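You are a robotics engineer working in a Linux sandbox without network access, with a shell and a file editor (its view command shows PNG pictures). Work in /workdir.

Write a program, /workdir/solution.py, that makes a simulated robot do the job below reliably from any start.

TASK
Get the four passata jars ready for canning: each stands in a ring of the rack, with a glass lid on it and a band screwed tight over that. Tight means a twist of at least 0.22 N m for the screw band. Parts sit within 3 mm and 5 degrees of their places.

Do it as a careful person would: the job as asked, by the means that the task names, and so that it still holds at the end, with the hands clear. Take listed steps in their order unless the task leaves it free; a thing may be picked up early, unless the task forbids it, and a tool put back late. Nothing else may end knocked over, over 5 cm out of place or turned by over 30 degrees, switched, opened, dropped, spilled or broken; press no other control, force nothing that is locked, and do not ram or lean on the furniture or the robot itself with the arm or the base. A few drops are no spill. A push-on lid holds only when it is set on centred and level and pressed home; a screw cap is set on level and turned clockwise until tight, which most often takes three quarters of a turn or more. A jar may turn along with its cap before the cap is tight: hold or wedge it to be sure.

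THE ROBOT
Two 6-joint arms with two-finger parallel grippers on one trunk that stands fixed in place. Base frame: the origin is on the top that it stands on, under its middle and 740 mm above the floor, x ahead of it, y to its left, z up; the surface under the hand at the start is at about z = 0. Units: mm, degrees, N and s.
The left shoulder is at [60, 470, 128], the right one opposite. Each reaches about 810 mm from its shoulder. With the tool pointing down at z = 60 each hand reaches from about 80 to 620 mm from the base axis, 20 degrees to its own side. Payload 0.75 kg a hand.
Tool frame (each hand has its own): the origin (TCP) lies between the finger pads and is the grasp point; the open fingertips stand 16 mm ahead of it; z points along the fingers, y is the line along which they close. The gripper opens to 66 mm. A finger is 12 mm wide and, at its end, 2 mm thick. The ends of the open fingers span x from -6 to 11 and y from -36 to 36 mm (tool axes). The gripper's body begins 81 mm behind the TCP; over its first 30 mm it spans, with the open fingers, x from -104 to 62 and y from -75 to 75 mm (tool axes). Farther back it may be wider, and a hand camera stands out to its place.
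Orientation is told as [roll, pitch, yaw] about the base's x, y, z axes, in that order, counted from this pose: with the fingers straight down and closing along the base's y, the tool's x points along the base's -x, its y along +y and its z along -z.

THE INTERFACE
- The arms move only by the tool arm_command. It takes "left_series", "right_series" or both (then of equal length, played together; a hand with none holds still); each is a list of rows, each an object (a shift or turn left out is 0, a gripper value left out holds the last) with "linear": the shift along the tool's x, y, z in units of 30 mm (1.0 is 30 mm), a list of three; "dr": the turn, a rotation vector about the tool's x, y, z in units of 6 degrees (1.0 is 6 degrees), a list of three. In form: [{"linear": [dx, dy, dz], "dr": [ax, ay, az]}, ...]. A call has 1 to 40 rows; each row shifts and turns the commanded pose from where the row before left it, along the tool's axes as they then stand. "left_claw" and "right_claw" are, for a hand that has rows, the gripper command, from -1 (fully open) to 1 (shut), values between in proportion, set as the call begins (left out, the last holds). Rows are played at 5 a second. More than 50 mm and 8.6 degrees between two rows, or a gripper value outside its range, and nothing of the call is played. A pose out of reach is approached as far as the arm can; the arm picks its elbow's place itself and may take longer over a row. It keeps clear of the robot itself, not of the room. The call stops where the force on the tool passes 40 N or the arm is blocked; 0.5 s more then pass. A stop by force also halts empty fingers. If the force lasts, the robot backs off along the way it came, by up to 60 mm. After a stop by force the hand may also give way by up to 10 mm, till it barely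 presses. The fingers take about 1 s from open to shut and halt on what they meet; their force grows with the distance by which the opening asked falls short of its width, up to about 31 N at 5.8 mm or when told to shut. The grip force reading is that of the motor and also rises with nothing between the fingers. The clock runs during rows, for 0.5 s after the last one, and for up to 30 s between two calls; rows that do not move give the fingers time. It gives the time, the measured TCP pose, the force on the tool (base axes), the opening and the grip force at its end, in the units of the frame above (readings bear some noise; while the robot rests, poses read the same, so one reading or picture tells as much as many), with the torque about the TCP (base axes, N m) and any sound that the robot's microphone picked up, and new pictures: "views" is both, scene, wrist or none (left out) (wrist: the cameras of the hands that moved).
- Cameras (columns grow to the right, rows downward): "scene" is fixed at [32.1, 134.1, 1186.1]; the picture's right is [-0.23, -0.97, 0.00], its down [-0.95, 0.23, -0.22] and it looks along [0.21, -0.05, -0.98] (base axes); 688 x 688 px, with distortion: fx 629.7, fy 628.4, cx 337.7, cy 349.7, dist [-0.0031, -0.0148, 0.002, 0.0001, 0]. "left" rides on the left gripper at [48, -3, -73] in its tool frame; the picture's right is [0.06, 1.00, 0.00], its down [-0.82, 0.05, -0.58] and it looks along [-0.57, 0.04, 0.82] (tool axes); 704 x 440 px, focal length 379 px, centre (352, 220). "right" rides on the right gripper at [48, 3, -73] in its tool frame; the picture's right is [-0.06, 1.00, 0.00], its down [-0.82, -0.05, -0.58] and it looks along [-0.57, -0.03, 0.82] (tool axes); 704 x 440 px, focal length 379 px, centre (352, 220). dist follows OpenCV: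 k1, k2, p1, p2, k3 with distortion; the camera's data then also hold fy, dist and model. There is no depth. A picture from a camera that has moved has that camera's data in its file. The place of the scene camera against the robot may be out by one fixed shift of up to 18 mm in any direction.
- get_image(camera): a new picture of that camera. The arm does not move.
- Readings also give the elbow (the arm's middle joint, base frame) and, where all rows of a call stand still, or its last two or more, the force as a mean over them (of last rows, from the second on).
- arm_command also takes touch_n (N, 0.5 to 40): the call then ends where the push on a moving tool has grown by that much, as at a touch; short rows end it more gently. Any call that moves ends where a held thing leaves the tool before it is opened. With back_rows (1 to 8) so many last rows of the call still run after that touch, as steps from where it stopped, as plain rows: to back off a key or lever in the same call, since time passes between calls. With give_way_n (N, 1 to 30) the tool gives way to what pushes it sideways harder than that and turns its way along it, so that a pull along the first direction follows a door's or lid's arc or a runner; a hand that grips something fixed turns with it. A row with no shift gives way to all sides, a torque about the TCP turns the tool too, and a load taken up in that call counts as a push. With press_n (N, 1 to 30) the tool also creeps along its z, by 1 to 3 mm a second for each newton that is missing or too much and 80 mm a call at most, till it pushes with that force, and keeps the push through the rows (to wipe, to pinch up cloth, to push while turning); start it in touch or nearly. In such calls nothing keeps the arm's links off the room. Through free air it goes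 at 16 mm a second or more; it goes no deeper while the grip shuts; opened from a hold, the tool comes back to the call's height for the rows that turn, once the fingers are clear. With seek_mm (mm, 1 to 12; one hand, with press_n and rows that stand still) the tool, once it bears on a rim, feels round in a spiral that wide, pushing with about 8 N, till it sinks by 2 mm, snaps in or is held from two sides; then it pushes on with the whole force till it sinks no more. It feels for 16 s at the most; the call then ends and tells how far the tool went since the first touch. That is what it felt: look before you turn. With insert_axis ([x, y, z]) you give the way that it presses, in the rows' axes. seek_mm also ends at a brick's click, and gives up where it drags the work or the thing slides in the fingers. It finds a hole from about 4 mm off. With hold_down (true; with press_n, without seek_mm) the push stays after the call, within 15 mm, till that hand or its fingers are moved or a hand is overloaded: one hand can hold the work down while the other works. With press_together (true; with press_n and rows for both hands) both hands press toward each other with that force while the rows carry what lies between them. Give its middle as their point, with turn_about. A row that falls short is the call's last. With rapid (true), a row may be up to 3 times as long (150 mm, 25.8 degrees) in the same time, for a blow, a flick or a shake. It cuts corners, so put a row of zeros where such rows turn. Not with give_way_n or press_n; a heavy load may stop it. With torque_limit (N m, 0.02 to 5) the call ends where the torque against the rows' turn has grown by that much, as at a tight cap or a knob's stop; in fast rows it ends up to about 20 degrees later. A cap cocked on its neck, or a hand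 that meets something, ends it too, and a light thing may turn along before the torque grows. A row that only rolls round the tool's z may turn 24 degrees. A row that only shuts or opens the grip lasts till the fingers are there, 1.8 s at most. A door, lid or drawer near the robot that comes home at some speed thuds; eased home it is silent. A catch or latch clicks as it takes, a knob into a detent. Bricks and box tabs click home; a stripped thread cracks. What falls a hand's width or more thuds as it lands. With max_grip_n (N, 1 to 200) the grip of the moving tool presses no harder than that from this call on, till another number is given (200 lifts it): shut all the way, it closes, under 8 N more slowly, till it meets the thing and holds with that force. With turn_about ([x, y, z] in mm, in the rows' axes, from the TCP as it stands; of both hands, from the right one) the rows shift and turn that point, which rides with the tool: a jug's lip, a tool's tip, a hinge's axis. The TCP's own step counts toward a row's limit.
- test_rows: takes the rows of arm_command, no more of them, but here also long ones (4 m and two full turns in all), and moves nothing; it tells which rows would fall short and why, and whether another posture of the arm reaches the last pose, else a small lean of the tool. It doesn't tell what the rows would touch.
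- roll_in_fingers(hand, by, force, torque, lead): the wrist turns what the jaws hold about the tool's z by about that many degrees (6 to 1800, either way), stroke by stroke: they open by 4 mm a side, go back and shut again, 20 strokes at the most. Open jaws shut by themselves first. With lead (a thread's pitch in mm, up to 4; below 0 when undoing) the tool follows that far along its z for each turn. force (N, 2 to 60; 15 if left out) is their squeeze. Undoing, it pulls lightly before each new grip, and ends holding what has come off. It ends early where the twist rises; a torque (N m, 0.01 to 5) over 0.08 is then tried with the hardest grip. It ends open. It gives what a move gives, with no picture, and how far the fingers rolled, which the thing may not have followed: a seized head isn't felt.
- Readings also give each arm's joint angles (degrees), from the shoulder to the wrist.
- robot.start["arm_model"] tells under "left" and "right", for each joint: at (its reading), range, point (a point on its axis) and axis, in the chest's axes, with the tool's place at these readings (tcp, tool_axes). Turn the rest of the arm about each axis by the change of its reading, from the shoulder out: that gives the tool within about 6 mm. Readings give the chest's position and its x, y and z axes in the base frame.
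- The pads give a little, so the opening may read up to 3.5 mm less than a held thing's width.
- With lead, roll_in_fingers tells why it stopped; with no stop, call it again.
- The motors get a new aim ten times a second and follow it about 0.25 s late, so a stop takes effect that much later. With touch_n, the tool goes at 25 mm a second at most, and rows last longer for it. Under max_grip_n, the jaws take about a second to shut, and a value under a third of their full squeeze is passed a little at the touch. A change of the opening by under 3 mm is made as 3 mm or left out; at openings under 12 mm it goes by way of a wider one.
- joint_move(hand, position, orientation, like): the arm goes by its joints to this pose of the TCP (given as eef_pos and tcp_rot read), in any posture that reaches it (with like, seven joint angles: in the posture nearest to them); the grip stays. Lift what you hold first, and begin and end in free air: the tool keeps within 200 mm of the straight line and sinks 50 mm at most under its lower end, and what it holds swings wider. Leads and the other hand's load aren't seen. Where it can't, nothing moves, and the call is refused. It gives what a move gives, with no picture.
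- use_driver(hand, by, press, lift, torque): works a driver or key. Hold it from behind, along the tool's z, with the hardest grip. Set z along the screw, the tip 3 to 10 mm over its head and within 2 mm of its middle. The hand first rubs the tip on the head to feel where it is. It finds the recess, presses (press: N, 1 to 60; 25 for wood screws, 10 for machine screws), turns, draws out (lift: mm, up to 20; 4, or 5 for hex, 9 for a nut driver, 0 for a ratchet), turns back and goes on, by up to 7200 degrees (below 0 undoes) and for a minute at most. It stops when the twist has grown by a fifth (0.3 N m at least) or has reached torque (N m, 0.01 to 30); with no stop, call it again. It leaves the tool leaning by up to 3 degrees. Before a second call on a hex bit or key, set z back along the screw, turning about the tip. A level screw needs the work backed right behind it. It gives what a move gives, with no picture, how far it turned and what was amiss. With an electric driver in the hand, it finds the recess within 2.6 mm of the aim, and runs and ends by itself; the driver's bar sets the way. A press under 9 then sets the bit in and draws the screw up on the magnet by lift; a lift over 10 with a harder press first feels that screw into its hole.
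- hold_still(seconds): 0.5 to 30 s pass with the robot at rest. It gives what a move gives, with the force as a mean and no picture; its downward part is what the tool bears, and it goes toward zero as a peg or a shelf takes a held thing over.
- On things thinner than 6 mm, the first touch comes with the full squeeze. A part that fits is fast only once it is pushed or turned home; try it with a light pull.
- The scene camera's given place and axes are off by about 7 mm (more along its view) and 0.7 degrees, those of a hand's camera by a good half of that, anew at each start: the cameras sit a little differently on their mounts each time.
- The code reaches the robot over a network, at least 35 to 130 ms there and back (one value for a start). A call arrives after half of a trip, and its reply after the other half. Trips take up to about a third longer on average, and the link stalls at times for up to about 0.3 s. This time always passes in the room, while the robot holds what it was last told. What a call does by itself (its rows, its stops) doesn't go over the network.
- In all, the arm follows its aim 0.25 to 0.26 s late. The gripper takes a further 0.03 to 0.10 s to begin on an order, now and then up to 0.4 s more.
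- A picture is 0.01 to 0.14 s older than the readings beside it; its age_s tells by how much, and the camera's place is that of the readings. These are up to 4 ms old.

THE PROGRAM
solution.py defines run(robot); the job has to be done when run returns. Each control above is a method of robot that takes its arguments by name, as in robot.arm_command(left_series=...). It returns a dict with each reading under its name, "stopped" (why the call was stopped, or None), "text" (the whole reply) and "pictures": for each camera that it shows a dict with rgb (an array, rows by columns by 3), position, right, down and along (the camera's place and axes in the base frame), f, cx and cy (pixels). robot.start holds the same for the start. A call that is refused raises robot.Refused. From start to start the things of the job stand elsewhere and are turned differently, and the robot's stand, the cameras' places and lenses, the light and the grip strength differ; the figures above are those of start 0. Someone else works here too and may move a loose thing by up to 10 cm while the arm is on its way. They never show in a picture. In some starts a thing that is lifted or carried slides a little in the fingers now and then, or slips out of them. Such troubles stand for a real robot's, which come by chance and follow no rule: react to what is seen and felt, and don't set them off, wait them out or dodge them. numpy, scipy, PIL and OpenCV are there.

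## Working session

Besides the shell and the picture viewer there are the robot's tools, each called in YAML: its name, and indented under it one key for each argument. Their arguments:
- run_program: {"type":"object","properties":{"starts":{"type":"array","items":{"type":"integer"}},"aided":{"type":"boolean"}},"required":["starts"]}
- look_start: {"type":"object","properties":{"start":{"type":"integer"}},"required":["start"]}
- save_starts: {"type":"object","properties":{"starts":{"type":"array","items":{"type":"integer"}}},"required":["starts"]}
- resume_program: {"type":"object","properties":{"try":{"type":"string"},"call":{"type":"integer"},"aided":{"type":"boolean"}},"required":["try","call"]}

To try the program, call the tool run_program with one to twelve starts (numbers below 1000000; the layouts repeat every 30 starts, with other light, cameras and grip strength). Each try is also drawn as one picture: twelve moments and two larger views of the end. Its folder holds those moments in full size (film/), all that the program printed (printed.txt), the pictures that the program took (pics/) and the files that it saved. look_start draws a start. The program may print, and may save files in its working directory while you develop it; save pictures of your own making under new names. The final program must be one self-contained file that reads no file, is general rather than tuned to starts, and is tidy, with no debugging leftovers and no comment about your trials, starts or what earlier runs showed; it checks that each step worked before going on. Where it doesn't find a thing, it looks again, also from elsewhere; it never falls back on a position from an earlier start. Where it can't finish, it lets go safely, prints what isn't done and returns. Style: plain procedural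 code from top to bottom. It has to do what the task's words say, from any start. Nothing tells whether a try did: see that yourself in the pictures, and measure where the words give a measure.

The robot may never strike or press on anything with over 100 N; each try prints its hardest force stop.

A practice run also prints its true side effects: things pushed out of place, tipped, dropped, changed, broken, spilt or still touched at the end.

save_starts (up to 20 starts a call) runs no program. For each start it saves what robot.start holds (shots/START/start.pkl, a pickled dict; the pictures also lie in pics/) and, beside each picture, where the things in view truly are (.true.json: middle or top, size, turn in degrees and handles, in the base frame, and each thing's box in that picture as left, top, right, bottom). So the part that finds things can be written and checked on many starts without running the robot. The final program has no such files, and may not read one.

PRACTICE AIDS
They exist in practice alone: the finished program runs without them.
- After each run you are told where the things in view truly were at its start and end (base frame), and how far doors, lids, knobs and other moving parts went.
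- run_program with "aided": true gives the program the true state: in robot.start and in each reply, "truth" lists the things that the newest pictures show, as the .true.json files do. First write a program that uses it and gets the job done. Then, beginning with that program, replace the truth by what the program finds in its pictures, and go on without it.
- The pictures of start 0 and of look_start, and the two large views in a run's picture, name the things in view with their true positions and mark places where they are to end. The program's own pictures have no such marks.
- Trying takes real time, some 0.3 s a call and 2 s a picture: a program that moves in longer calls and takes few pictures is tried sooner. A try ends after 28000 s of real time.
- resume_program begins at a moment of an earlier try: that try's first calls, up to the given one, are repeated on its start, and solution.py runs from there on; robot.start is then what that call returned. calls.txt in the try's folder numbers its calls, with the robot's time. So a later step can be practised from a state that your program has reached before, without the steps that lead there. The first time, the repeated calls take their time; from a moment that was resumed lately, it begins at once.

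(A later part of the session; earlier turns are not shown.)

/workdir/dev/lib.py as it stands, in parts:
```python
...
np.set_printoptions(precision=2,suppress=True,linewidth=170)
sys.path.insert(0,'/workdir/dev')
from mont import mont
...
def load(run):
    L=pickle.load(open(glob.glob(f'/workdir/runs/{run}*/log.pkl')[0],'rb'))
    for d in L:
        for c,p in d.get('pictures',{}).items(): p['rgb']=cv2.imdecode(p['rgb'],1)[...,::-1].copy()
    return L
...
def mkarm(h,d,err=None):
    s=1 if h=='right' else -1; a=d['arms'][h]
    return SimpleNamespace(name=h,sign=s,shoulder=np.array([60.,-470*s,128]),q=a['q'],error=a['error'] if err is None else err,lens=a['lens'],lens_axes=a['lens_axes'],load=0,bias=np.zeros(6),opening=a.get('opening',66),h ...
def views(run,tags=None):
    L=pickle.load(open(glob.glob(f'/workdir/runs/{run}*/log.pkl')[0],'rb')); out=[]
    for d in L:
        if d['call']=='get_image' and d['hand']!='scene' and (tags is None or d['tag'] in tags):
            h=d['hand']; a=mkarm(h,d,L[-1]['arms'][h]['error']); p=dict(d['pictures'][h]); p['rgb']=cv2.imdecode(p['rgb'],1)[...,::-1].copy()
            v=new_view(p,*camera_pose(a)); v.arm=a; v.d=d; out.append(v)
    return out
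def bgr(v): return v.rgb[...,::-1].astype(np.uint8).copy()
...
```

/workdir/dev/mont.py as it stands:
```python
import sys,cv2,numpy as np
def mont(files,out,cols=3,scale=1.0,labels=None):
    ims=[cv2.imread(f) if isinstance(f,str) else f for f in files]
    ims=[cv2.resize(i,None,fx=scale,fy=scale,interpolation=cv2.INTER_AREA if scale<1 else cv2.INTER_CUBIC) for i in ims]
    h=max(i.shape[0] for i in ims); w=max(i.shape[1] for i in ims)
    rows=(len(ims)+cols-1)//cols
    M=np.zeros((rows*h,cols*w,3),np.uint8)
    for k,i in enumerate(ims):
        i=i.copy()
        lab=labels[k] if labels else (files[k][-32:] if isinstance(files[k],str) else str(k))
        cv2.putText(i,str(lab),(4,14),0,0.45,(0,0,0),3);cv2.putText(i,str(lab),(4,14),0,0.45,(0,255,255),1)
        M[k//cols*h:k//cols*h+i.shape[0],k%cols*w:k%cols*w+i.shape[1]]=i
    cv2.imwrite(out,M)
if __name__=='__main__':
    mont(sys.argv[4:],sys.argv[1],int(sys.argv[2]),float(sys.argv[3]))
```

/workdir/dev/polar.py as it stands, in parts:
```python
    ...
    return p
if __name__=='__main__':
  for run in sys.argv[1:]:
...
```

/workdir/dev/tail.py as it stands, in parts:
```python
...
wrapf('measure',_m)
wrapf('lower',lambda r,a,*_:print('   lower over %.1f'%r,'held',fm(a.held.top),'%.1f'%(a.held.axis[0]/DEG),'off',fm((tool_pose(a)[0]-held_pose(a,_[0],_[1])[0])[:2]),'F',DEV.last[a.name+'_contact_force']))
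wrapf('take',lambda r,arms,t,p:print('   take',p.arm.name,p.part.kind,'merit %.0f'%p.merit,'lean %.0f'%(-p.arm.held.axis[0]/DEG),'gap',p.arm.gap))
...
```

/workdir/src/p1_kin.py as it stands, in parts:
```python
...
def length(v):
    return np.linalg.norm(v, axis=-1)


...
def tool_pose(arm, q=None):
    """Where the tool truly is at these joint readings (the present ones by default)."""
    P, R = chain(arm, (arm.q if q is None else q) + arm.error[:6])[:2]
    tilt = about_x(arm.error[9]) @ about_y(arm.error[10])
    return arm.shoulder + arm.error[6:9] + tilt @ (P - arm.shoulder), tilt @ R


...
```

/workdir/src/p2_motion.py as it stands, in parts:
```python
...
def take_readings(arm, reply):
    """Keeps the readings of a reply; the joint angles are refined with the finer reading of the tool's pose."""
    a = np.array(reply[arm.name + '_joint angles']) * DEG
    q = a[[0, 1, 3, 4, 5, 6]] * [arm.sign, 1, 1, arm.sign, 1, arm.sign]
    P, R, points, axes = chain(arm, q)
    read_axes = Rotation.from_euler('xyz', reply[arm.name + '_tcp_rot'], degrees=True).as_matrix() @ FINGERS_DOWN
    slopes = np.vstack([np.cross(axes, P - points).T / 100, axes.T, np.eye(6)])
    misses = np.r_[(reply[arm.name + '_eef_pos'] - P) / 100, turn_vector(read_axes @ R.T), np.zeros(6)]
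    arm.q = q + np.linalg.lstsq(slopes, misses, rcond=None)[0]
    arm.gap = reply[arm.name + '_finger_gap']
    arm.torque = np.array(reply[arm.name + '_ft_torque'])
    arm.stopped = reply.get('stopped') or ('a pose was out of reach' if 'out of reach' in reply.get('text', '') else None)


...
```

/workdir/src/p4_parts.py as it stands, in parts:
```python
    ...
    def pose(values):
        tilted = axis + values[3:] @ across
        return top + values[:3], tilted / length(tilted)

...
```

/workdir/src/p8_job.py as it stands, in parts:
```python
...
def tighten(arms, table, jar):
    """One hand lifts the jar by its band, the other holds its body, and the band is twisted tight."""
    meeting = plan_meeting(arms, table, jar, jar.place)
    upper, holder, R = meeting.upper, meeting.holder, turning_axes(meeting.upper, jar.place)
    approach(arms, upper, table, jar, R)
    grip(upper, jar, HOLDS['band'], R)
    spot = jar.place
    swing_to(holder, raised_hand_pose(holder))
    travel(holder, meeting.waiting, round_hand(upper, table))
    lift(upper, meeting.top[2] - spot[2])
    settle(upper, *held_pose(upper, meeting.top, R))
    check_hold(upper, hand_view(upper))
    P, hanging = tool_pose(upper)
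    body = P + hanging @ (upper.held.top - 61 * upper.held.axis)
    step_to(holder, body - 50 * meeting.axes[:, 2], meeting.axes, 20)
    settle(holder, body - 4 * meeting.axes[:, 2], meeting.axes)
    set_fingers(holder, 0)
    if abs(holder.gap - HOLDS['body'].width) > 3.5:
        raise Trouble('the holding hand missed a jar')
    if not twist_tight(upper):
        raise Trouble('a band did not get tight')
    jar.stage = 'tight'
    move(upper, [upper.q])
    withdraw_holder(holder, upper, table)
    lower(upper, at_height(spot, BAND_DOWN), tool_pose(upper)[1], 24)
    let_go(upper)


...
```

run_program:
  starts: [15,19,24]
  aided: true

```text
start 15: the program ran to its end; ended at 2762 s after 1196 calls; force stops 0; side effects: none; picture: runs/020_start15/film.png
truly, at the start (base frame, mm): canning rack middle [214.0, 23.0, 31.0], turned -6.0 degrees; passata jar middle [-14.0, 327.0, 48.0], turned -58.0 degrees; glass lid middle [54.0, 189.0, 8.0], turned -29.0 degrees; passata jar middle [249.0, 261.0, 48.0], turned 119.0 degrees; glass lid middle [387.0, -205.0, 8.0], turned 148.0 degrees; passata jar middle [89.0, 284.0, 48.0], turned 135.0 degrees; glass lid middle [407.0, -70.0, 8.0], turned 110.0 degrees; passata jar middle [376.0, 220.0, 48.0], turned 67.0 degrees; glass lid middle [137.0, -289.0, 8.0], turned -80.0 degrees; screw band middle [286.0, -204.0, 11.0], turned -127.0 degrees; screw band middle [397.0, 126.0, 11.0], turned -59.0 degrees; screw band middle [382.0, 37.0, 11.0], turned 82.0 degrees; screw band middle [260.0, -380.0, 11.0], turned -29.0 degrees; canner load leaflet middle [561.0, 43.0, 133.0], turned -89.0 degrees
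truly, at the end (base frame, mm): canning rack middle [213.0, 22.0, 31.0], turned -4.0 degrees; passata jar middle [164.0, -20.0, 54.0], turned -46.0 degrees; glass lid middle [164.0, -21.0, 102.0], turned -5.0 degrees; passata jar middle [94.0, -113.0, 48.0], turned 80.0 degrees; glass lid middle [256.0, -26.0, 102.0], turned -115.0 degrees; passata jar middle [256.0, -27.0, 54.0], turned 118.0 degrees; glass lid middle [192.0, -315.0, 27.0], turned 9.0 degrees; passata jar middle [183.0, -267.0, 28.0], turned -169.0 degrees; glass lid middle [94.0, -112.0, 96.0], turned -63.0 degrees; screw band middle [256.0, -27.0, 98.0], turned 128.0 degrees; screw band middle [401.0, 122.0, 11.0], turned -52.0 degrees; screw band middle [164.0, -20.0, 98.0], turned -9.0 degrees; screw band middle [190.0, -311.0, 27.0], turned -172.0 degrees; canner pot middle [545.0, 535.0, 80.0], turned -90.0 degrees
[350, -99, 93] y3 t0 [82, 103]
   measure band screwed [357.3, -95.9, 105.5] ([-0.4, -0.5], 0.99)
   twist True [(-133, 0.22), (-131, 0.17), (-130, 0.16), (-126, 0.37), (-125, 0.41), (-123, 0.37), (-122, 0.42), (-120, 0.39), (-119, 0.5)] 10
   lower over 1.5 held [-5.1, 0.7, -1.5] -0.8 off [1.0, -0.0] F [-1.1, -2.3, 5.1]
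t 2316.8 call 1026 tight [358.2, -96.2, 104.4] jar [351, -100, 48] y-39 t0 [0, 95] | lid [351, -101, 96] y2 t0 [88, 104] | band [351, -100, 92] y-3 t0 [82, 103]
   rack True [218.4, 24.4] -4.0 check_rack
   measure band tight [355.8, -97.3, 105.0] ([-0.2, 0.3], 1.0)
   take right band merit 21 lean 0 gap 52.2
   lower over 0.6 held [1.5, 0.7, -2.1] -0.2 off [-0.5, 1.3] F [-0.7, -1.4, 3.2]
   measure band tight [168.3, -17.1, 109.9] ([0.0, 0.2], 0.99)
t 2380.1 call 1055 racked [168.3, -17.1, 109.9] jar [164, -20, 54] y-46 t0 [6, 101] | lid [164, -21, 102] y-5 t0 [94, 110] | band [164, -20, 98] y-9 t0 [88, 109]
   measure band loose [401.5, 130.0, 21.7] ([-0.1, -0.1], 0.99)
   take left band merit 12 lean -16 gap 53.2
Setback: a jar is not where it was
   lower over 0.6 held [4.0, -0.2, 0.7] 15.1 off [1.9, -1.7] F [-1.3, 1.6, 4.4]
   found again lid [97.5, -106.8, 103.6] True t 2491.0 jar [95, -111, 48] y80 t0 [0, 95] | lid [95, -110, 96] y-62 t0 [88, 104]
   measure lid lidded [100.3, -107.5, 103.9] ([0.0, -0.0], 0.85)
   take right lid merit 22 lean 0 gap 55.2
   lower over 0.7 held [1.2, 0.5, -41.5] 0.1 off [-0.1, 1.7] F [-0.2, -3.4, 6.3]
t 2534.6 call 1115 lidded [99.9, -108.6, 104.6] jar [94, -113, 48] y80 t0 [0, 95] | lid [94, -112, 96] y-63 t0 [88, 104]
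   measure band loose [403.3, 128.1, 21.9] ([-0.5, 0.1], 0.97)
   take left band merit 12 lean -16 gap 53.2
Setback: a jar is not where it was
   lower over 0.5 held [3.9, -0.2, 0.1] 15.3 off [1.9, -0.5] F [-0.8, 0.7, 0.9]
   found again lid [97.9, -110.6, 104.6] True t 2638.9 jar [94, -113, 48] y80 t0 [0, 95] | lid [94, -112, 96] y-63 t0 [88, 104]
   measure band loose [404.9, 127.2, 21.7] ([-0.1, -0.1], 0.99)
   take left band merit 12 lean -16 gap 53.2
Setback: a jar is not where it was
   lower over 0.0 held [3.7, -0.2, 0.9] 15.0 off [2.0, -1.6] F [-0.6, 1.6, 4.7]
   found again lid [95.9, -109.6, 104.6] True t 2744.2 jar [94, -113, 48] y80 t0 [0, 95] | lid [94, -112, 96] y-63 t0 [88, 104]
   rack True [218.4, 24.4] -4.0 check_rack
   rack True [218.4, 24.4] -4.0 check_rack
2 of 4 jars stand closed in the rack.
Not done: a jar has no band
Not done: 1 of the jars could not be found

start 19: the program ran to its end; ended at 1613 s after 703 calls; force stops 4, the hardest at 48 N; side effects: passata jar2 is still touched; picture: runs/020_start19/film.png
truly, at the start (base frame, mm): canning rack middle [388.0, 79.0, 31.0], turned 90.0 degrees; passata jar middle [222.0, 132.0, 48.0], turned 96.0 degrees; glass lid middle [202.0, 270.0, 8.0], turned 154.0 degrees; passata jar middle [272.0, 361.0, 48.0], turned -162.0 degrees; glass lid middle [320.0, -104.0, 8.0], turned 131.0 degrees; passata jar middle [128.0, 172.0, 48.0], turned -82.0 degrees; glass lid middle [142.0, 63.0, 8.0], turned 97.0 degrees; passata jar middle [392.0, 431.0, 48.0], turned 88.0 degrees; glass lid middle [177.0, -397.0, 8.0], turned 170.0 degrees; screw band middle [498.0, -213.0, 11.0], turned 37.0 degrees; screw band middle [263.0, -406.0, 11.0], turned -153.0 degrees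; screw band middle [80.0, -149.0, 11.0], turned 13.0 degrees; screw band middle [552.0, -366.0, 11.0], turned -82.0 degrees; canner load leaflet middle [617.0, 94.0, 133.0], turned -91.0 degrees
truly, at the end (base frame, mm): canning rack middle [388.0, 79.0, 31.0], turned 90.0 degrees; passata jar middle [168.0, -31.0, 27.0], turned 116.0 degrees; glass lid middle [198.0, 94.0, 96.0], turned 170.0 degrees; passata jar middle [197.0, 95.0, 48.0], turned -175.0 degrees; glass lid middle [93.0, 98.0, 96.0], turned -137.0 degrees; passata jar middle [93.0, 98.0, 48.0], turned -18.0 degrees; glass lid middle [125.0, -52.0, 27.0], turned -64.0 degrees; passata jar middle [392.0, 431.0, 48.0], turned 88.0 degrees; glass lid middle [177.0, -397.0, 8.0], turned 170.0 degrees; screw band middle [498.0, -213.0, 11.0], turned 37.0 degrees; screw band middle [93.0, 98.0, 92.0], turned 143.0 degrees; screw band middle [128.0, -51.0, 26.0], turned -62.0 degrees; screw band middle [552.0, -366.0, 11.0], turned -82.0 degrees; canner load leaflet middle [617.0, 94.0, 133.0], turned -91.0 degrees
 left lid merit 22 lean -0 gap 44.4
   measure jar placed [204.0, 99.6, 94.4] ([0.2, 0.1], 1.0)
   lower over 3.2 held [0.5, 0.0, 5.0] 0.1 off [1.0, -1.4] F [-2.0, 4.8, 9.5]
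   measure lid loose [204.2, 101.4, 105.0] ([-0.3, 8.8], 0.93)
Setback: a lid sits askew
   measure lid loose [204.3, 101.4, 105.0] ([-0.3, 8.9], 0.92)
   take left lid merit 22 lean -0 gap 46.7
   measure jar placed [204.0, 99.6, 94.4] None
   measure jar placed [204.0, 99.6, 94.4] None
Setback: a jar is not where it was
  STOP t 1577.0 call 682 ['play', 'follow', 'follow', 'move', 'step_to', 'lower'] stopped in row 14 (left hand): the force on the tool passed its limit at 44 N (the readings are from after the stop); the commanded pose is now the measured one
While clearing the hands: the left arm was stopped: stopped in row 14 (left hand): the force on the tool passed its limit at 44 N (the readings are from after the stop); the commanded pose is now the measured one
  STOP t 1588.7 call 689 ['play', 'follow', 'follow', 'move', 'step_to', 'lower'] stopped in row 5 (left hand): the force on the tool passed its limit at 48 N (the readings are from after the stop); the commanded pose is now the measured one
While clearing the hands: the left arm was stopped: stopped in row 5 (left hand): the force on the tool passed its limit at 48 N (the readings are from after the stop); the commanded pose is now the measured one
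  STOP t 1600.7 call 696 ['play', 'follow', 'follow', 'move', 'step_to', 'lower'] stopped in row 5 (left hand): the force on the tool passed its limit at 48 N (the readings are from after the stop); the commanded pose is now the measured one
While clearing the hands: the left arm was stopped: stopped in row 5 (left hand): the force on the tool passed its limit at 48 N (the readings are from after the stop); the commanded pose is now the measured one
  STOP t 1612.5 call 703 ['play', 'follow', 'follow', 'move', 'step_to', 'lower'] stopped in row 5 (left hand): the force on the tool passed its limit at 47 N (the readings are from after the stop); the commanded pose is now the measured one
While clearing the hands: the left arm was stopped: stopped in row 5 (left hand): the force on the tool passed its limit at 47 N (the readings are from after the stop); the commanded pose is now the measured one
0 of 4 jars stand closed in the rack.
Not done: a jar has no lid
Not done: a jar is closed but not in the rack
Not done: a jar is closed but not in the rack
Not done: a jar has no lid

start 24: the program ran to its end; ended at 2232 s after 1003 calls; force stops 0; side effects: none; picture: runs/020_start24/film.png
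truly, at the start (base frame, mm): canning rack middle [349.0, 59.0, 31.0], turned 174.0 degrees; passata jar middle [156.0, 135.0, 48.0], turned 164.0 degrees; glass lid middle [253.0, -121.0, 8.0], turned 116.0 degrees; passata jar middle [238.0, 254.0, 48.0], turned -77.0 degrees; glass lid middle [419.0, -275.0, 8.0], turned -168.0 degrees; passata jar middle [383.0, 338.0, 48.0], turned 32.0 degrees; glass lid middle [139.0, 51.0, 8.0], turned -9.0 degrees; passata jar middle [265.0, 546.0, 48.0], turned 88.0 degrees; glass lid middle [218.0, -245.0, 8.0], turned -144.0 degrees; screw band middle [136.0, -86.0, 11.0], turned 104.0 degrees; screw band middle [187.0, -371.0, 11.0], turned 70.0 degrees; screw band middle [341.0, -231.0, 11.0], turned 168.0 degrees; screw band middle [420.0, -167.0, 11.0], turned -81.0 degrees; canner load leaflet middle [605.0, 144.0, 133.0], turned -95.0 degrees
truly, at the end (base frame, mm): canning rack middle [349.0, 59.0, 31.0], turned 174.0 degrees; passata jar middle [309.0, 108.0, 54.0], turned -116.0 degrees; glass lid middle [391.0, 7.0, 102.0], turned -142.0 degrees; passata jar middle [391.0, 7.0, 54.0], turned -18.0 degrees; glass lid middle [400.0, 100.0, 102.0], turned -17.0 degrees; passata jar middle [300.0, 16.0, 54.0], turned 86.0 degrees; glass lid middle [310.0, 108.0, 102.0], turned 73.0 degrees; passata jar middle [400.0, 100.0, 54.0], turned 84.0 degrees; glass lid middle [300.0, 15.0, 102.0], turned -6.0 degrees; screw band middle [309.0, 108.0, 98.0], turned -2.0 degrees; screw band middle [400.0, 100.0, 98.0], turned 23.0 degrees; screw band middle [391.0, 7.0, 98.0], turned 142.0 degrees; screw band middle [300.0, 16.0, 98.0], turned -128.0 degrees; canner pot middle [595.0, 585.0, 80.0], turned -90.0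 degrees
| band [128, 50, 93] y-8 t0 [82, 103]
   measure band screwed [124.8, 51.7, 103.8] ([0.3, -0.0], 1.0)
   take left band merit 22 lean -0 gap 53.5
   lower over 0.4 held [0.5, -0.0, -1.6] 0.1 off [-0.4, 0.3] F [-0.3, 2.7, 2.7]
t 1848.8 call 824 screwed [129.6, 55.3, 103.9] lid [132, 57, 96] y-51 t0 [88, 104] | jar [132, 57, 48] y49 t0 [0, 95] | band [132, 57, 93] y-8 t0 [82, 103]
   measure band screwed [128.7, 57.3, 104.2] ([0.0, 0.6], 1.0)
   twist True [(132, 0.1), (128, 0.39), (127, 0.39), (126, 0.43)] 4
   lower over 0.9 held [0.6, -0.0, -1.8] -0.0 off [-0.6, 0.3] F [-1.5, 2.7, 4.9]
t 1933.5 call 862 tight [127.9, 57.9, 103.9] lid [131, 60, 96] y-50 t0 [88, 104] | jar [131, 61, 48] y51 t0 [0, 95] | band [131, 61, 92] y-10 t0 [82, 103]
   rack True [346.0, 59.7] -5.8 check_rack
   measure band tight [128.0, 62.7, 103.8] ([0.0, -0.1], 1.0)
   take left band merit 22 lean -0 gap 53.2
   lower over 0.2 held [0.8, -0.1, -2.4] 0.3 off [0.5, -0.1] F [-0.6, 0.0, 0.9]
   measure band tight [396.3, 102.0, 110.5] ([-0.1, -0.5], 1.0)
t 1982.8 call 889 racked [396.3, 102.0, 110.5] lid [400, 100, 102] y-17 t0 [94, 110] | jar [400, 100, 54] y84 t0 [6, 101] | band [400, 100, 98] y23 t0 [88, 109]
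   measure band screwed [187.0, -23.9, 104.3] ([-0.3, 0.1], 1.0)
  REACH t 2018.8 call 901 ['follow', 'move', 'travel', 'tighten', 'advance'] ['hed as far as the arm can: row 28 (row 28: the arm would meet the other arm; short by 18.0 mm and 0.0 degrees)']
Setback: the left arm was stopped: a pose was out of reach
   measure band screwed [187.2, -24.6, 104.3] ([-0.2, 0.0], 1.0)
   twist True [(-106, 0.22), (-104, 0.32), (-103, 0.22), (-101, 0.19), (-100, 0.32), (-98, 0.21), (-97, 0.36), (-95, 0.32), (-94, 0.51)] 24
   lower over 2.0 held [1.1, -0.0, -0.6] 0.5 off [4.9, 0.8] F [1.7, -1.0, 6.2]
t 2164.0 call 971 tight [192.0, -23.8, 105.0] jar [177, -22, 48] y-136 t0 [0, 95] | lid [178, -23, 96] y53 t0 [88, 104] | band [177, -22, 92] y-21 t0 [82, 103]
   rack True [346.0, 59.7] -5.8 check_rack
   measure band tight [174.3, -20.1, 104.5] ([0.8, -0.5], 1.0)
   take left band merit 22 lean 0 gap 52.5
   lower over 0.2 held [0.5, -0.2, -1.7] -0.2 off [0.7, -0.8] F [-1.0, 1.8, 5.7]
   measure band tight [305.3, 110.2, 110.1] ([0.1, -0.2], 0.97)
t 2221.7 call 999 racked [305.3, 110.2, 110.1] jar [309, 108, 54] y-116 t0 [6, 101] | lid [310, 108, 102] y73 t0 [94, 110] | band [309, 108, 98] y-2 t0 [88, 109]
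   rack True [346.0, 59.7] -5.8 check_rack
4 of 4 jars stand closed in the rack.
```

```bash
cd /workdir; cat > dev/pr.sh <<'EOF'
#!/bin/bash
# condensed prints: drop good measures
grep -v -E "measure .*, (1\.0|0\.9[0-9]*)\)$|rack True" runs/$1*/printed.txt | sed -E 's/ \(the readings are.*//; s/; the commanded pose.*//; s/'"'"'play'"'"', '"'"'follow'"'"', '"'"'follow'"'"', //; s/ \| lid [^|]*//' | cut -c1-${2:-170}
EOF
chmod +x dev/pr.sh; dev/pr.sh 020_start19 | head -80
```

```text
t 235.8 j4.6 j4.3 j3.8 j3.3 l10.3 l9.6 l7.4 l6.7 b4.3 b3.6 b3.4 b3.3 105
   take left jar merit 22 lean -0 gap 46.7
   lower over 0.3 held [1.4, 0.0, -2.8] 0.4 off [0.5, -1.6] F [0.1, -0.7, 5.5]
t 282.2 call 129 placed [220.4, -6.5, 95.3] jar [218, -6, 48] y88 t0 [0, 95]
   measure lid loose [144.0, 63.0, 16.0] None
Setback: a lid is not where it was
   found again lid [211.0, 118.0, 16.0] True t 328.7 lid [209, 116, 8] y98 t0 [0, 16]
   take left lid merit 19 lean -0 gap 44.7
   lower over 3.9 held [1.1, -0.1, 3.9] 0.4 off [0.0, -0.9] F [-1.1, 2.9, 9.3]
   measure lid loose [220.2, -4.0, 103.9] ([-0.4, 3.9], 0.86)
t 382.5 call 169 lidded [220.2, -4.0, 103.9] jar [218, -6, 48] y88 t0 [0, 95]
   take right band merit 22 lean -0 gap 53.4
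   lower over -0.1 held [1.1, -0.0, -2.2] 0.3 off [1.2, 2.7] F [0.2, 0.6, 4.5]
t 429.6 call 192 banded [221.9, -0.9, 110.7] jar [220, -2, 48] y87 t0 [0, 95]| band [220, -2, 99] y-2 t0 [88, 109]
t 548.3 call 236 screwed [224.5, -1.2, 104.5] jar [222, -3, 48] y146 t0 [0, 95]| band [222, -3, 93] y-125 t0 [82, 103]
   twist True [(-136, 0.12), (-133, 0.36), (-131, 0.32), (-130, 0.33), (-128, 0.49)] 5
   lower over 0.2 held [-0.3, -0.1, -0.6] 0.0 off [1.2, 0.1] F [0.9, -0.6, 6.7]
t 628.8 call 274 tight [225.7, -1.3, 103.2] jar [223, -3, 48] y145 t0 [0, 95]| band [223, -3, 92] y-130 t0 [82, 103]
   take left band merit 15 lean 16 gap 51.6
   rack_stays False stand_in_ring
   rack_stays False <genexpr>
   rack_stays False <genexpr>
Setback: the rack is not where it was
   lower over 0.6 held [-3.0, -0.0, -0.9] -15.4 off [1.9, -2.4] F [-1.7, 0.5, 0.9]
   take left band merit 15 lean 16 gap 51.6
   rack_stays False stand_in_ring
   rack_stays False <genexpr>
   rack_stays False <genexpr>
Setback: the rack is not where it was
   lower over 0.1 held [-1.6, 0.1, -1.2] -16.1 off [0.9, -2.4] F [-0.1, 1.7, 4.8]
   take left jar merit 22 lean 1 gap 46.1
   lower over 0.0 held [0.6, -0.0, 0.2] -1.1 off [-0.2, -1.3] F [0.0, -0.6, 3.3]
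t 823.0 call 367 placed [129.8, -51.3, 95.1] jar [128, -54, 48] y-86 t0 [0, 95]
   take right lid merit 22 lean -0 gap 44.1
   lower over 3.3 held [-0.1, -0.1, 3.9] 0.5 off [-0.2, 1.2] F [0.6, -2.6, 6.1]
t 873.0 call 393 lidded [131.2, -51.7, 104.0] lid [129, -53, 96] y156 t0 [88, 104] | jar [128, -54, 48] y-86 t0 [0, 95]
   take right band merit 22 lean 0 gap 52.8
   lower over 3.2 held [0.9, -0.0, -2.4] 0.2 off [-0.2, 3.3] F [-0.8, -1.0, 9.3]
t 919.1 call 417 banded [129.1, -52.8, 110.4] lid [127, -52, 96] y153 t0 [88, 104] | jar [127, -53, 48] y-89 t0 [0, 95] | band [127, -53, 99] y-99 t0 [88, 109]
t 1034.1 call 457 screwed [125.1, -58.7, 104.6] lid [122, -60, 96] y-134 t0 [88, 104] | jar [122, -61, 48] y-15 t0 [0, 95] | band [122, -61, 93] y151 t0 [82, 103]
   take left band merit 22 lean 0 gap 52.5
   lower over 0.3 held [0.7, 0.0, -4.9] 0.1 off [0.6, 1.2] F [0.0, -0.3, -2.7]
t 1089.2 call 482 screwed [130.6, -48.8, 104.3] lid [128, -49, 96] y-133 t0 [88, 104] | jar [128, -50, 48] y-14 t0 [0, 95] | band [128, -50, 93] y152 t0 [82, 103]
   twist True [(-136, 0.1), (-132, 0.0), (-128, 0.34), (-127, 0.35), (-126, 0.43)] 5
   lower over 0.3 held [2.5, -0.1, -0.4] 0.2 off [0.7, 1.8] F [-1.2, -0.4, 5.2]
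t 1186.9 call 522 tight [131.6, -46.2, 103.3] lid [129, -48, 96] y-134 t0 [88, 104] | jar [129, -49, 48] y-15 t0 [0, 95] | band [129, -49, 92] y146 t0 [82, 103]
   take left band merit 15 lean 16 gap 53.4
   rack_stays False stand_in_ring
   rack_stays False <genexpr>
   rack_stays False <genexpr>
Setback: the rack is not where it was
   lower over 38.7 held [-2.3, 0.1, 1.3] -19.7 off [1.6, -8.6] F [-1.1, -0.7, 25.2]
While clearing the hands: something lies on the spot
   lower over -9.4 held [-2.3, 0.1, 1.3] -19.7 off [-0.8, 2.8] F [0.0, 1.1, -3.0]
   measure band tight [99.2, 87.8, 93.7] None
Setback: a band is not where it was
   found again band [100.2, 100.8, 93.7] True t 1382.5 lid [97, 101, 96] y-126 t0 [88, 104] | jar [98, 101, 48] y-7 t0 [0, 95] | band [98, 101, 92] y154 t0 [82, 103]
   measure band tight [100.2, 100.8, 93.7] None
Setback: a band is not where it was
   found again band [101.2, 98.8, 93.7] True t 1449.0 lid [97, 101, 96] y-126 t0 [88, 104] | jar [98, 101, 48] y-7 t0 [0, 95] | band [98, 101, 92] y154 t0 [82, 103]
   take left jar merit 22 lean -0 gap 47.0
   lower over 0.0 held [1.5, 0.1, -2.4] 0.7 off [-0.2, -0.8] F [-0.6, 3.1, 3.6]
t 1488.8 call 634 placed [204.7, 99.2, 94.8] jar [203, 98, 48] y156 t0 [0, 95]
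   take left lid merit 22 lean -0 gap 44.4
   lower over 3.2 held [0.5, 0.0, 5.0] 0.1 off [1.0, -1.4] F [-2.0, 4.8, 9.5]
Setback: a lid sits askew
   take left lid merit 22 lean -0 gap 46.7
   measure jar placed [204.0, 99.6, 94.4] None
   measure jar placed [204.0, 99.6, 94.4] None
Setback: a jar is not where it was
  STOP t 1577.0 call 682 ['move', 'step_to', 'lower'] stopped in row 14 (left hand): the force on the tool passed its limit at 44 N
While clearing the hands: the left arm was stopped: stopped in row 14 (left hand): the force on the tool passed its limit at 44 N
  STOP t 1588.7 call 689 ['move', 'step_to', 'lower'] stopped in row 5 (left hand): the force on the tool passed its limit at 48 N
While clearing the hands: the left arm was stopped: stopped in row 5 (left hand): the force on the tool passed its limit at 48 N
  STOP t 1600.7 call 696 ['move', 'step_to', 'lower'] stopped in row 5 (left hand): the force on the tool passed its limit at 48 N
While clearing the hands: the left arm was stopped: stopped in row 5 (left hand): the force on the tool passed its limit at 48 N
  STOP t 1612.5 call 703 ['move', 'step_to', 'lower'] stopped in row 5 (left hand): the force on the tool passed its limit at 47 N
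While clearing the hands: the left arm was stopped: stopped in row 5 (left hand): the force on the tool passed its limit at 47 N
0 of 4 jars stand closed in the rack.
Not done: a jar has no lid
```

```bash
cd /workdir; dev/pr.sh 020_start15 | head -85
```

```text
t 485.0 j13.1 j11.8 j6.3 j0.4 l24.3 l22.2 l16.2 l13.8 b20.8 b14.5 b13.4 b13.2 105
   take left jar merit 15 lean 15 gap 46.8
   lower over -0.3 held [-1.6, -0.2, -1.1] -15.4 off [0.1, 0.2] F [-0.9, 1.9, -2.2]
t 539.3 call 250 placed [100.1, -109.8, 95.0] jar [95, -112, 48] y80 t0 [0, 95]
  STOP t 561.7 call 258 ['move', 'lift', 'take'] stopped in row 6 (right hand): the held thing left the tool
Setback: the right arm was stopped: stopped in row 6 (right hand): the held thing left the tool
   found again lid [145.2, -285.2, 16.0] True t 610.5 lid [139, -288, 8] y-80 t0 [0, 16]
   take right lid merit 22 lean 1 gap 44.0
   lower over -5.9 held [-3.1, 0.1, 22.3] 4.6 off [-0.7, -0.7] F [-0.1, -1.9, -0.8]
   lower over -6.0 held [-3.1, -0.3, 22.5] 4.7 off [-0.3, 0.2] F [-0.4, -0.3, -1.3]
   lower over -5.6 held [-3.1, -0.3, 22.5] 4.7 off [-0.1, 0.0] F [-0.6, -1.3, -1.4]
Setback: a lid does not go on its jar
   lower over -1.2 held [1.1, 0.2, 9.1] 0.5 off [0.3, 1.4] F [-2.5, -6.9, 16.8]
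   found again jar [98.8, -108.4, 94.2] True t 746.9 jar [95, -112, 48] y80 t0 [0, 95]
   take right lid merit 22 lean -0 gap 44.0
   lower over 0.8 held [1.4, 0.3, 7.0] 0.8 off [0.1, 1.5] F [-0.6, -3.0, 10.4]
   measure lid loose [100.3, -108.1, 103.8] ([-0.1, 0.0], 0.83)
t 788.4 call 361 lidded [100.3, -108.1, 103.8] jar [95, -112, 48] y80 t0 [0, 95]
   take right band merit 22 lean 1 gap 52.0
   lower over 2.6 held [2.3, 0.5, -2.1] -1.1 off [1.1, 2.4] F [1.1, -2.6, 10.3]
   measure band loose [99.5, -107.8, 108.6] None
Setback: a band is not where it was
   found again band [100.5, -100.8, 108.6] True t 884.4 jar [95, -111, 48] y80 t0 [0, 95]| band [95, -107, 101] y-97 t25 [80, 122]
   take left jar merit 7 lean 30 gap 46.5
   lower over 0.7 held [-3.1, 0.0, 4.9] -30.6 off [-1.2, 0.8] F [-1.8, 2.1, -3.2]
t 928.2 call 420 placed [188.8, -154.2, 95.9] jar [183, -156, 48] y37 t0 [0, 95]
   take right lid merit 22 lean 0 gap 44.5
   lower over 3.7 held [2.1, 0.3, 3.9] -0.1 off [0.1, 1.3] F [-2.4, -4.6, 15.1]
   measure lid loose [188.7, -152.5, 104.3] ([-0.2, -0.1], 0.88)
t 976.8 call 444 lidded [188.7, -152.5, 104.3] lid [183, -156, 96] y163 t0 [88, 104] | jar [183, -156, 48] y37 t0 [0, 95]
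   take right band merit 22 lean -0 gap 51.5
   lower over -0.8 held [-0.9, 0.3, -1.1] -23.2 off [2.1, 3.4] F [1.1, 1.1, 2.0]
t 1014.8 call 466 banded [190.5, -149.0, 110.7] lid [186, -152, 96] y164 t0 [88, 104] | jar [185, -151, 48] y37 t0 [0, 95] | band [185, -151, 99] y-112 t0 [88, 109]
t 1132.4 call 507 screwed [196.0, -154.5, 105.0] lid [189, -157, 96] y-112 t0 [88, 104] | jar [189, -158, 48] y122 t0 [0, 95] | band [189, -158, 93] y135 t0 [82, 103]
   twist True [(-137, 0.34), (-136, 0.11), (-131, -0.01), (-128, 0.16), (-124, 0.27), (-123, 0.35), (-121, 0.3), (-120, 0.56)] 8
   lower over 0.2 held [-2.4, 0.6, -0.5] -0.3 off [-0.1, 0.2] F [-2.8, -4.0, 7.2]
t 1221.4 call 547 tight [195.6, -154.6, 103.2] lid [189, -157, 96] y-113 t0 [88, 104] | jar [188, -157, 48] y121 t0 [0, 95] | band [188, -157, 92] y130 t0 [82, 103]
   take right band merit 22 lean 0 gap 52.0
   lower over 1.0 held [1.4, 0.5, -1.7] -0.2 off [0.2, 0.9] F [-0.9, -2.2, 3.5]
t 1283.8 call 576 racked [260.4, -24.5, 110.7] lid [256, -26, 102] y-115 t0 [94, 110] | jar [256, -27, 54] y118 t0 [6, 101] | band [256, -27, 98] y128 t0 [88, 109]
   take left jar merit 8 lean 31 gap 46.8
   lower over 0.1 held [-3.1, -0.0, 3.5] -30.7 off [0.3, -1.8] F [0.0, 0.3, -2.8]
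t 1339.2 call 601 placed [190.3, -156.8, 94.9] jar [185, -159, 48] y58 t0 [0, 95]
   take right lid merit 18 lean -0 gap 44.5
   lower over 2.4 held [0.8, 0.3, 4.6] 0.6 off [-0.4, 0.7] F [-2.6, -4.4, 13.1]
t 1398.3 call 626 lidded [190.3, -155.3, 104.0] lid [185, -159, 96] y-21 t0 [88, 104] | jar [185, -159, 48] y58 t0 [0, 95]
   take right band merit 22 lean 0 gap 52.5
   lower over 0.3 held [1.8, 0.5, -1.8] -0.3 off [0.9, 0.6] F [-0.8, -2.9, 9.9]
t 1438.7 call 648 banded [190.2, -158.2, 110.8] lid [185, -161, 96] y-21 t0 [88, 104] | jar [185, -160, 48] y57 t0 [0, 95] | band [185, -160, 99] y11 t0 [88, 109]
t 1551.9 call 686 screwed [197.0, -162.2, 104.9] lid [190, -165, 96] y43 t0 [88, 104] | jar [190, -165, 48] y122 t0 [0, 95] | band [190, -165, 93] y-105 t0 [82, 103]
  STOP t 1621.7 call 721 ['move', 'twist_tight', 'twist_tight'] stopped in row 4 (right hand): the held thing left the tool
Setback: the right arm was stopped: stopped in row 4 (right hand): the held thing left the tool
   found again band [202.8, -167.0, 104.4] False t 1946.2 
   take left jar merit 10 lean 24 gap 46.8
   lower over 0.7 held [-2.5, -0.0, 1.4] -23.5 off [0.5, -0.0] F [0.3, -0.5, -3.5]
t 2009.4 call 893 placed [355.5, -95.0, 95.6] jar [351, -98, 48] y-110 t0 [0, 95]
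   take right lid merit 12 lean 24 gap 44.2
   lower over 1.0 held [-0.9, 0.3, 8.3] -23.6 off [1.4, 1.3] F [-2.3, -1.7, 5.9]
t 2064.2 call 917 lidded [356.9, -94.3, 104.6] jar [351, -98, 48] y-110 t0 [0, 95]
   take right band merit 12 lean 8 gap 52.2
   measure lid lidded [357.3, -94.4, 104.3] ([-0.3, 0.2], 0.79)
   lower over -0.4 held [-0.1, 0.3, 0.8] -7.3 off [1.3, 2.1] F [-0.3, 0.4, 5.2]
t 2108.5 call 942 banded [356.7, -94.0, 110.6] jar [352, -97, 48] y-110 t0 [0, 95]| band [352, -97, 99] y114 t0 [88, 109]
t 2225.5 call 983 screwed [357.1, -95.7, 105.2] jar [350, -99, 48] y-38 t0 [0, 95]| band [350, -99, 93] y3 t0 [82, 103]
   twist True [(-133, 0.22), (-131, 0.17), (-130, 0.16), (-126, 0.37), (-125, 0.41), (-123, 0.37), (-122, 0.42), (-120, 0.39), (-119, 0.5)] 10
   lower over 1.5 held [-5.1, 0.7, -1.5] -0.8 off [1.0, -0.0] F [-1.1, -2.3, 5.1]
t 2316.8 call 1026 tight [358.2, -96.2, 104.4] jar [351, -100, 48] y-39 t0 [0, 95]| band [351, -100, 92] y-3 t0 [82, 103]
   take right band merit 21 lean 0 gap 52.2
   lower over 0.6 held [1.5, 0.7, -2.1] -0.2 off [-0.5, 1.3] F [-0.7, -1.4, 3.2]
t 2380.1 call 1055 racked [168.3, -17.1, 109.9] jar [164, -20, 54] y-46 t0 [6, 101]| band [164, -20, 98] y-9 t0 [88, 109]
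   take left band merit 12 lean -16 gap 53.2
Setback: a jar is not where it was
   lower over 0.6 held [4.0, -0.2, 0.7] 15.1 off [1.9, -1.7] F [-1.3, 1.6, 4.4]
   found again lid [97.5, -106.8, 103.6] True t 2491.0 jar [95, -111, 48] y80 t0 [0, 95]
   measure lid lidded [100.3, -107.5, 103.9] ([0.0, -0.0], 0.85)
   take right lid merit 22 lean 0 gap 55.2
   lower over 0.7 held [1.2, 0.5, -41.5] 0.1 off [-0.1, 1.7] F [-0.2, -3.4, 6.3]
t 2534.6 call 1115 lidded [99.9, -108.6, 104.6] jar [94, -113, 48] y80 t0 [0, 95]
   take left band merit 12 lean -16 gap 53.2
Setback: a jar is not where it was
   lower over 0.5 held [3.9, -0.2, 0.1] 15.3 off [1.9, -0.5] F [-0.8, 0.7, 0.9]
   found again lid [97.9, -110.6, 104.6] True t 2638.9 jar [94, -113, 48] y80 t0 [0, 95]
   take left band merit 12 lean -16 gap 53.2
Setback: a jar is not where it was
   lower over 0.0 held [3.7, -0.2, 0.9] 15.0 off [2.0, -1.6] F [-0.6, 1.6, 4.7]
```

```bash
cd /workdir; cat > dev/show.py <<'EOF'
import sys; sys.path.insert(0,'/workdir/dev')
from lib import *
def show(run,ns,cols=3,scale=.66,V=None,out='/tmp/m.png'):
    V=V or views(run); ims=[]
    for v in V:
        if v.d['n'] in ns:
            im=cv2.resize(bgr(v),None,fx=scale,fy=scale,interpolation=cv2.INTER_AREA); cv2.putText(im,'%d %s %s'%(v.d['n'],v.arm.name[0],v.d['stack'][1]),(5,18),0,.55,(0,255,0),2); ims.append(im)
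    while len(ims)%cols: ims.append(ims[0]*0)
    cv2.imwrite(out,np.vstack([np.hstack(ims[i:i+cols]) for i in range(0,len(ims),cols)]))
def calls(run,a,b):
    L=pickle.load(open(glob.glob(f'/workdir/runs/{run}*/log.pkl')[0],'rb'))
    for d in L[a:b]:
        h=d['hand']; A=mkarm(h,d); P=tool_pose(A,d.get('q'))[0]
        st=[s for s in d['stack'] if s not in('play','follow','move','g','run','<module>','advance','<genexpr>','hand_view')][:3]
        print(d['n'],h[0],'PIC' if d['call']=='get_image' else '',*st,P.round(1),'' if 'goal' not in d else 'miss%s'%(P-tool_pose(A,d['goal'])[0]).round(1),'' if d['call']=='get_image' else 'F%s g%s'%(d[h+'_contact_force'],d[h+'_finger_gap']))
if __name__=='__main__':
    if sys.argv[2]=='c': calls(sys.argv[1],int(sys.argv[3]),int(sys.argv[4]))
    else: show(sys.argv[1],[int(x) for x in sys.argv[2:]])
EOF
python3 dev/show.py 020_start19 c 533 560; cat > /tmp/b.py <<'EOF'
import sys; sys.path.insert(0,'/workdir/dev')
from show import *
V=views('020_start19'); N=[]
for v in V:
    if v.d['tag']=='tight' and v.d['n']<560 and {'look_past','stand_in_ring','lower'}&set(v.d['stack'][:2]): N.append(v.d['n'])
print(N); show('',N[:3]+N[-6:],V=V)
EOF
python3 /tmp/b.py; grep -m2 "rack True" runs/020_start19/printed.txt
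```

```text
533 l  lift take stand_in_ring [130.4 -44.8 122.8] miss[-0.   0.1 -6.3] F[0.6, -0.5, -3.8] g53.4
534 l  travel go_to stand_in_ring [432.   33.9 230.6] miss[-2.2 -1.9  0.8] F[1.2, -1.2, -2.9] g53.4
535 l PIC stand_in_ring _run_code _run_module_as_main [432.   33.9 230.6]  
536 l  travel go_to look_past [352.4  -4.7 218.2] miss[-1.3 -3.4 -8.7] F[2.5, -4.1, -2.1] g53.4
537 l PIC look_past stand_in_ring [352.4  -4.7 218.2]  
538 l  travel go_to look_past [481.2 108.7 220. ] miss[-1.2 -1.  -7.3] F[0.3, -0.1, -5.4] g53.4
539 l PIC look_past stand_in_ring [481.2 108.7 220. ]  
540 r  set_fingers empty_hand recover [ 282.8 -526.8  281.4]  F[-1.0, -0.5, 0.2] g65.8
541 l  set_fingers empty_hand recover [481.2 108.7 220. ]  F[1.0, -1.3, -3.7] g53.4
542 l  lower put_on_table put_back [481.7 108.6 220.5]  F[-0.4, 3.5, -5.2] g53.4
543 l  lower put_on_table put_back [131.2 -45.5 168.6] miss[ 0.7 -0.4  0.1] F[-0.1, 0.6, -4.0] g53.4
544 l  step_to lower put_on_table [130.7 -49.2 158. ] miss[ 0.1 -4.2  8.5] F[1.7, -2.4, 4.9] g53.4
545 l PIC lower put_on_table put_back [130.7 -49.2 158. ]  
546 l  step_to lower put_on_table [130.1 -47.1 157.3] miss[-0.3 -2.9 15.6] F[0.1, 0.9, 8.4] g53.4
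547 l  step_to lower put_on_table [127.9 -47.8 143.7] miss[-2.5 -3.6  9. ] F[-0.9, -1.5, 11.6] g51.9
548 l  step_to lower put_on_table [129.  -48.5 143.4] miss[-1.4 -4.4 15.7] F[-0.6, -2.8, 15.3] g51.6
549 l  lower put_on_table put_back [132.  -52.8 142.5] miss[ 1.6 -8.6 29.7] F[-1.1, -0.7, 25.2] g51.9
550 r  set_fingers empty_hand recover [ 283.1 -528.   281.7]  F[1.1, -0.6, -0.4] g65.8
551 l  set_fingers empty_hand recover [132.  -52.8 142.5]  F[-0.5, -1.1, 25.3] g51.9
552 l  travel go_to look_past [178.4 133.1 148.1] miss[ -3.    8.5 -16.3] F[0.2, -0.3, -3.7] g51.6
553 l PIC look_past put_on_table put_back [178.4 133.1 148.1]  
554 l  lower put_on_table put_back [100.8  93.5 151.3] miss[  1.1   5.9 -16.4] F[0.3, -2.8, -2.6] g51.6
555 l  step_to lower put_on_table [100.2  95.4 137.2] miss[  0.6   7.8 -11.5] F[0.2, 0.3, -2.5] g51.6
556 l PIC lower put_on_table put_back [100.2  95.4 137.2]  
557 l  step_to lower put_on_table [101.2  90.3 137.7] miss[ 1.5  2.7 -4. ] F[-0.6, 1.2, -2.6] g51.6
558 l  step_to lower put_on_table [101.   88.7 129.1] miss[ 1.4  1.1 -5.6] F[1.0, -0.4, -3.7] g51.6
559 l  step_to lower put_on_table [ 99.6  88.9 124.5] miss[-0.1  1.3 -3.2] F[1.2, -0.1, -4.4] g51.6
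[289, 291, 293, 297, 300, 323, 325, 327, 331, 334, 535, 537, 539, 545, 553, 556]
   rack True [389.6, 80.4] -0.1 check_rack
   rack True [389.6, 80.4] -0.1 check_rack
```

View /tmp/m.png

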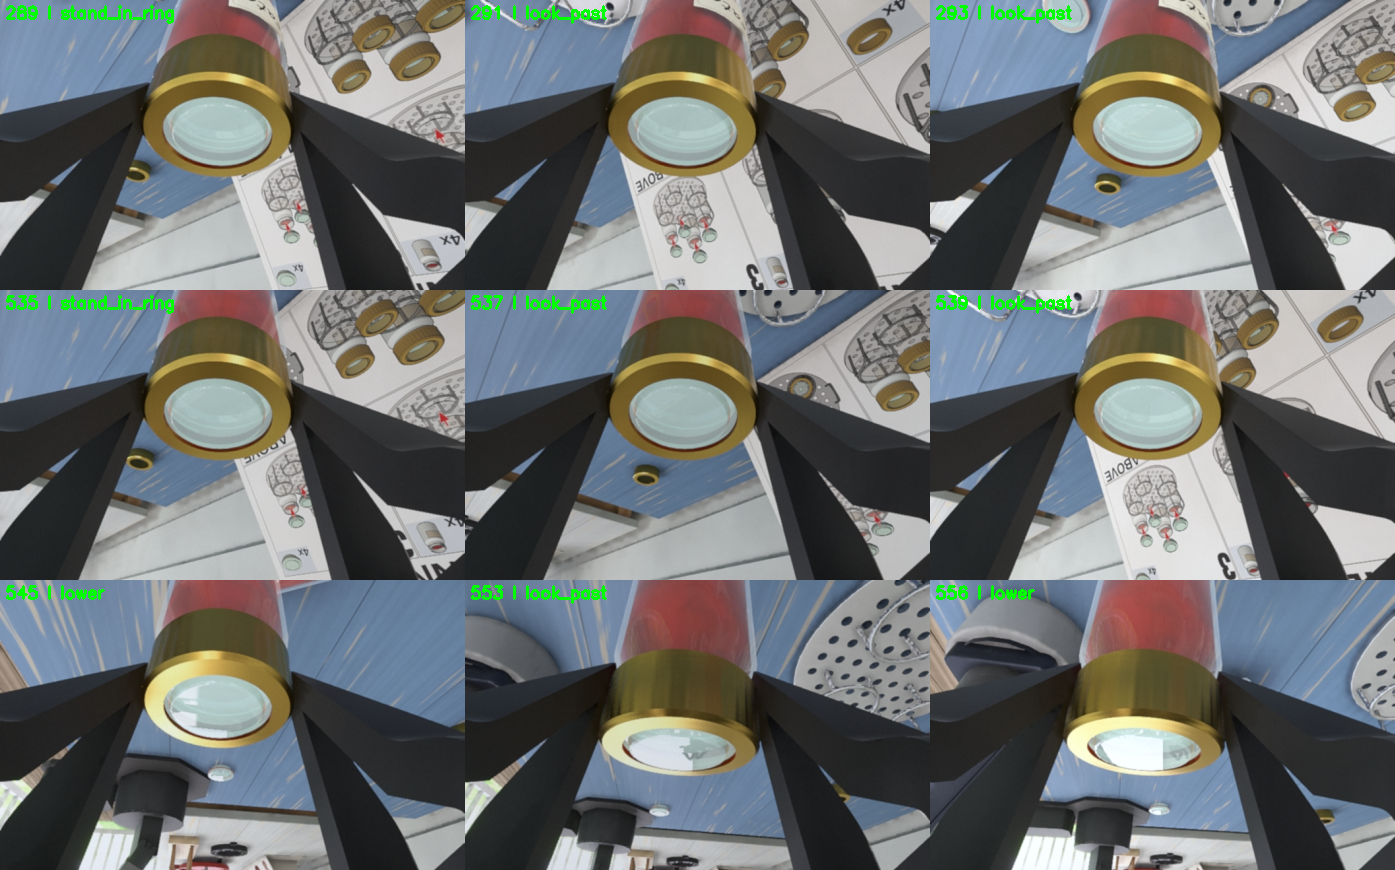

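```bash
cd /workdir; python3 dev/show.py 020_start19 c 646 672; cat > /tmp/b.py <<'EOF'
import sys; sys.path.insert(0,'/workdir/dev')
from show import *
V=views('020_start19'); N=[v.d['n'] for v in V if 646<v.d['n']<676]
print(N); show('',N,V=V)
for v in V:
    if v.d['n'] in N: print(v.d['n'],[(t['name'][-3:],t['centre'],t['tilt'],t['foot_top_z']) for t in v.d['truth'] if length(np.array(t['centre'][:2])-(203,98))<30])
EOF
python3 /tmp/b.py
```

```text
646 l  lower put_on [204.9 100.  161.4] miss[ 0.9  0.5 -1.2] F[-0.1, -0.9, -0.3] g44.4
647 l  step_to lower put_on [204.9 100.6 142.5] miss[ 0.9  1.1 -1.1] F[0.4, 0.0, -1.4] g44.4
648 l PIC lower put_on [204.9 100.6 142.5]  
649 l  step_to lower put_on [204.5  99.3 135.6] miss[ 0.3  0.1 -0.9] F[0.0, -1.1, -0.2] g44.4
650 l  step_to lower put_on [203.6  99.8 130.4] miss[-0.5  0.7  0.9] F[0.0, 1.4, -1.8] g44.4
651 l  step_to lower put_on [204.5  99.8 122.2] miss[ 0.3  0.6 -0.2] F[-0.5, 1.4, -1.0] g44.4
652 l  lower put_on [204.4  98.6 111.8] miss[ 0.3 -0.6 -0.6] F[-0.1, 1.0, -0.6] g44.4
653 l  lower put_on [205.2  97.7 111.6] miss[ 1.  -1.4  9.2] F[-2.0, 4.8, 9.5] g44.4
654 l  let_go put_on [205.2  98.2 111.7] miss[0.  0.5 0.1] F[-0.5, 2.6, -1.4] g44.4
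655 l  set_fingers let_go put_on [205.2  98.2 111.7]  F[-0.7, 0.0, -0.9] g66.1
656 l  let_go put_on [205.6  95.7 142.1] miss[ 0.5 -2.4  0.5] F[1.0, -1.5, -0.2] g66.1
657 l  travel go_to approach [202.3 104.7 153.5] miss[ 0.4 -0.5  0. ] F[0.1, 0.0, -0.4] g66.1
658 l PIC look_at approach put_on [202.3 104.7 153.5]  
659 l  set_fingers empty_hand recover [202.3 104.7 153.5]  F[0.4, 0.3, 0.0] g66.1
660 l  travel park recover [282.4 532.5 281. ] miss[0.2 2.9 1. ] F[-0.5, -0.5, 0.7] g66.1
661 r  set_fingers empty_hand recover [ 283.2 -528.5  281.2]  F[-2.0, 0.6, 0.3] g65.8
662 l  travel go_to approach [202.1 107.7 156.1] miss[0.  0.7 1.1] F[0.6, 1.3, -1.4] g66.1
663 l PIC look_at approach take [202.1 107.7 156.1]  
664 l  step_to grip take [204.8 101.2 125.8] miss[ 0.5 -0.2  0.9] F[-0.3, 1.0, -0.6] g66.1
665 l PIC look_at grip take [204.8 101.2 125.8]  
666 l  step_to settle grip [205.  100.8 108.9] miss[ 0.4  0.9 -0.8] F[-0.4, 1.7, -0.2] g66.1
667 l  step_to settle grip [204.7  98.6 110. ] miss[ 0.1 -1.3  0.3] F[-0.1, 0.9, 0.0] g66.1
668 l  step_to settle grip [203.9  99.7 108.9] miss[-0.7 -0.2 -0.8] F[0.8, 0.5, -0.2] g66.1
669 l  set_fingers grip take [203.9  99.7 108.9]  F[0.5, 0.2, -0.3] g46.7
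670 l  lift take put_on [204.   99.8 129.7] miss[ 0.1  0.3 -4.3] F[1.1, -2.1, -3.9] g46.7
671 l  travel go_to look_past [281.8 137.7 168. ] miss[ 1.3 -0.1 -3.9] F[1.6, -1.9, -4.1] g46.7
[648, 658, 663, 665, 672, 674]
648 [('lid', [203.0, 100.0, 129.0], 1, [121.0, 137.0]), ('jar', [203.0, 98.0, 48.0], 0, [0.0, 95.0])]
658 [('lid', [203.0, 98.0, 96.0], 0, [88.0, 104.0]), ('jar', [203.0, 98.0, 48.0], 0, [0.0, 95.0])]
663 [('lid', [203.0, 98.0, 96.0], 0, [88.0, 104.0]), ('jar', [203.0, 98.0, 48.0], 0, [0.0, 95.0])]
665 [('lid', [203.0, 98.0, 96.0], 0, [88.0, 104.0]), ('jar', [203.0, 98.0, 48.0], 0, [0.0, 95.0])]
672 []
674 []
```

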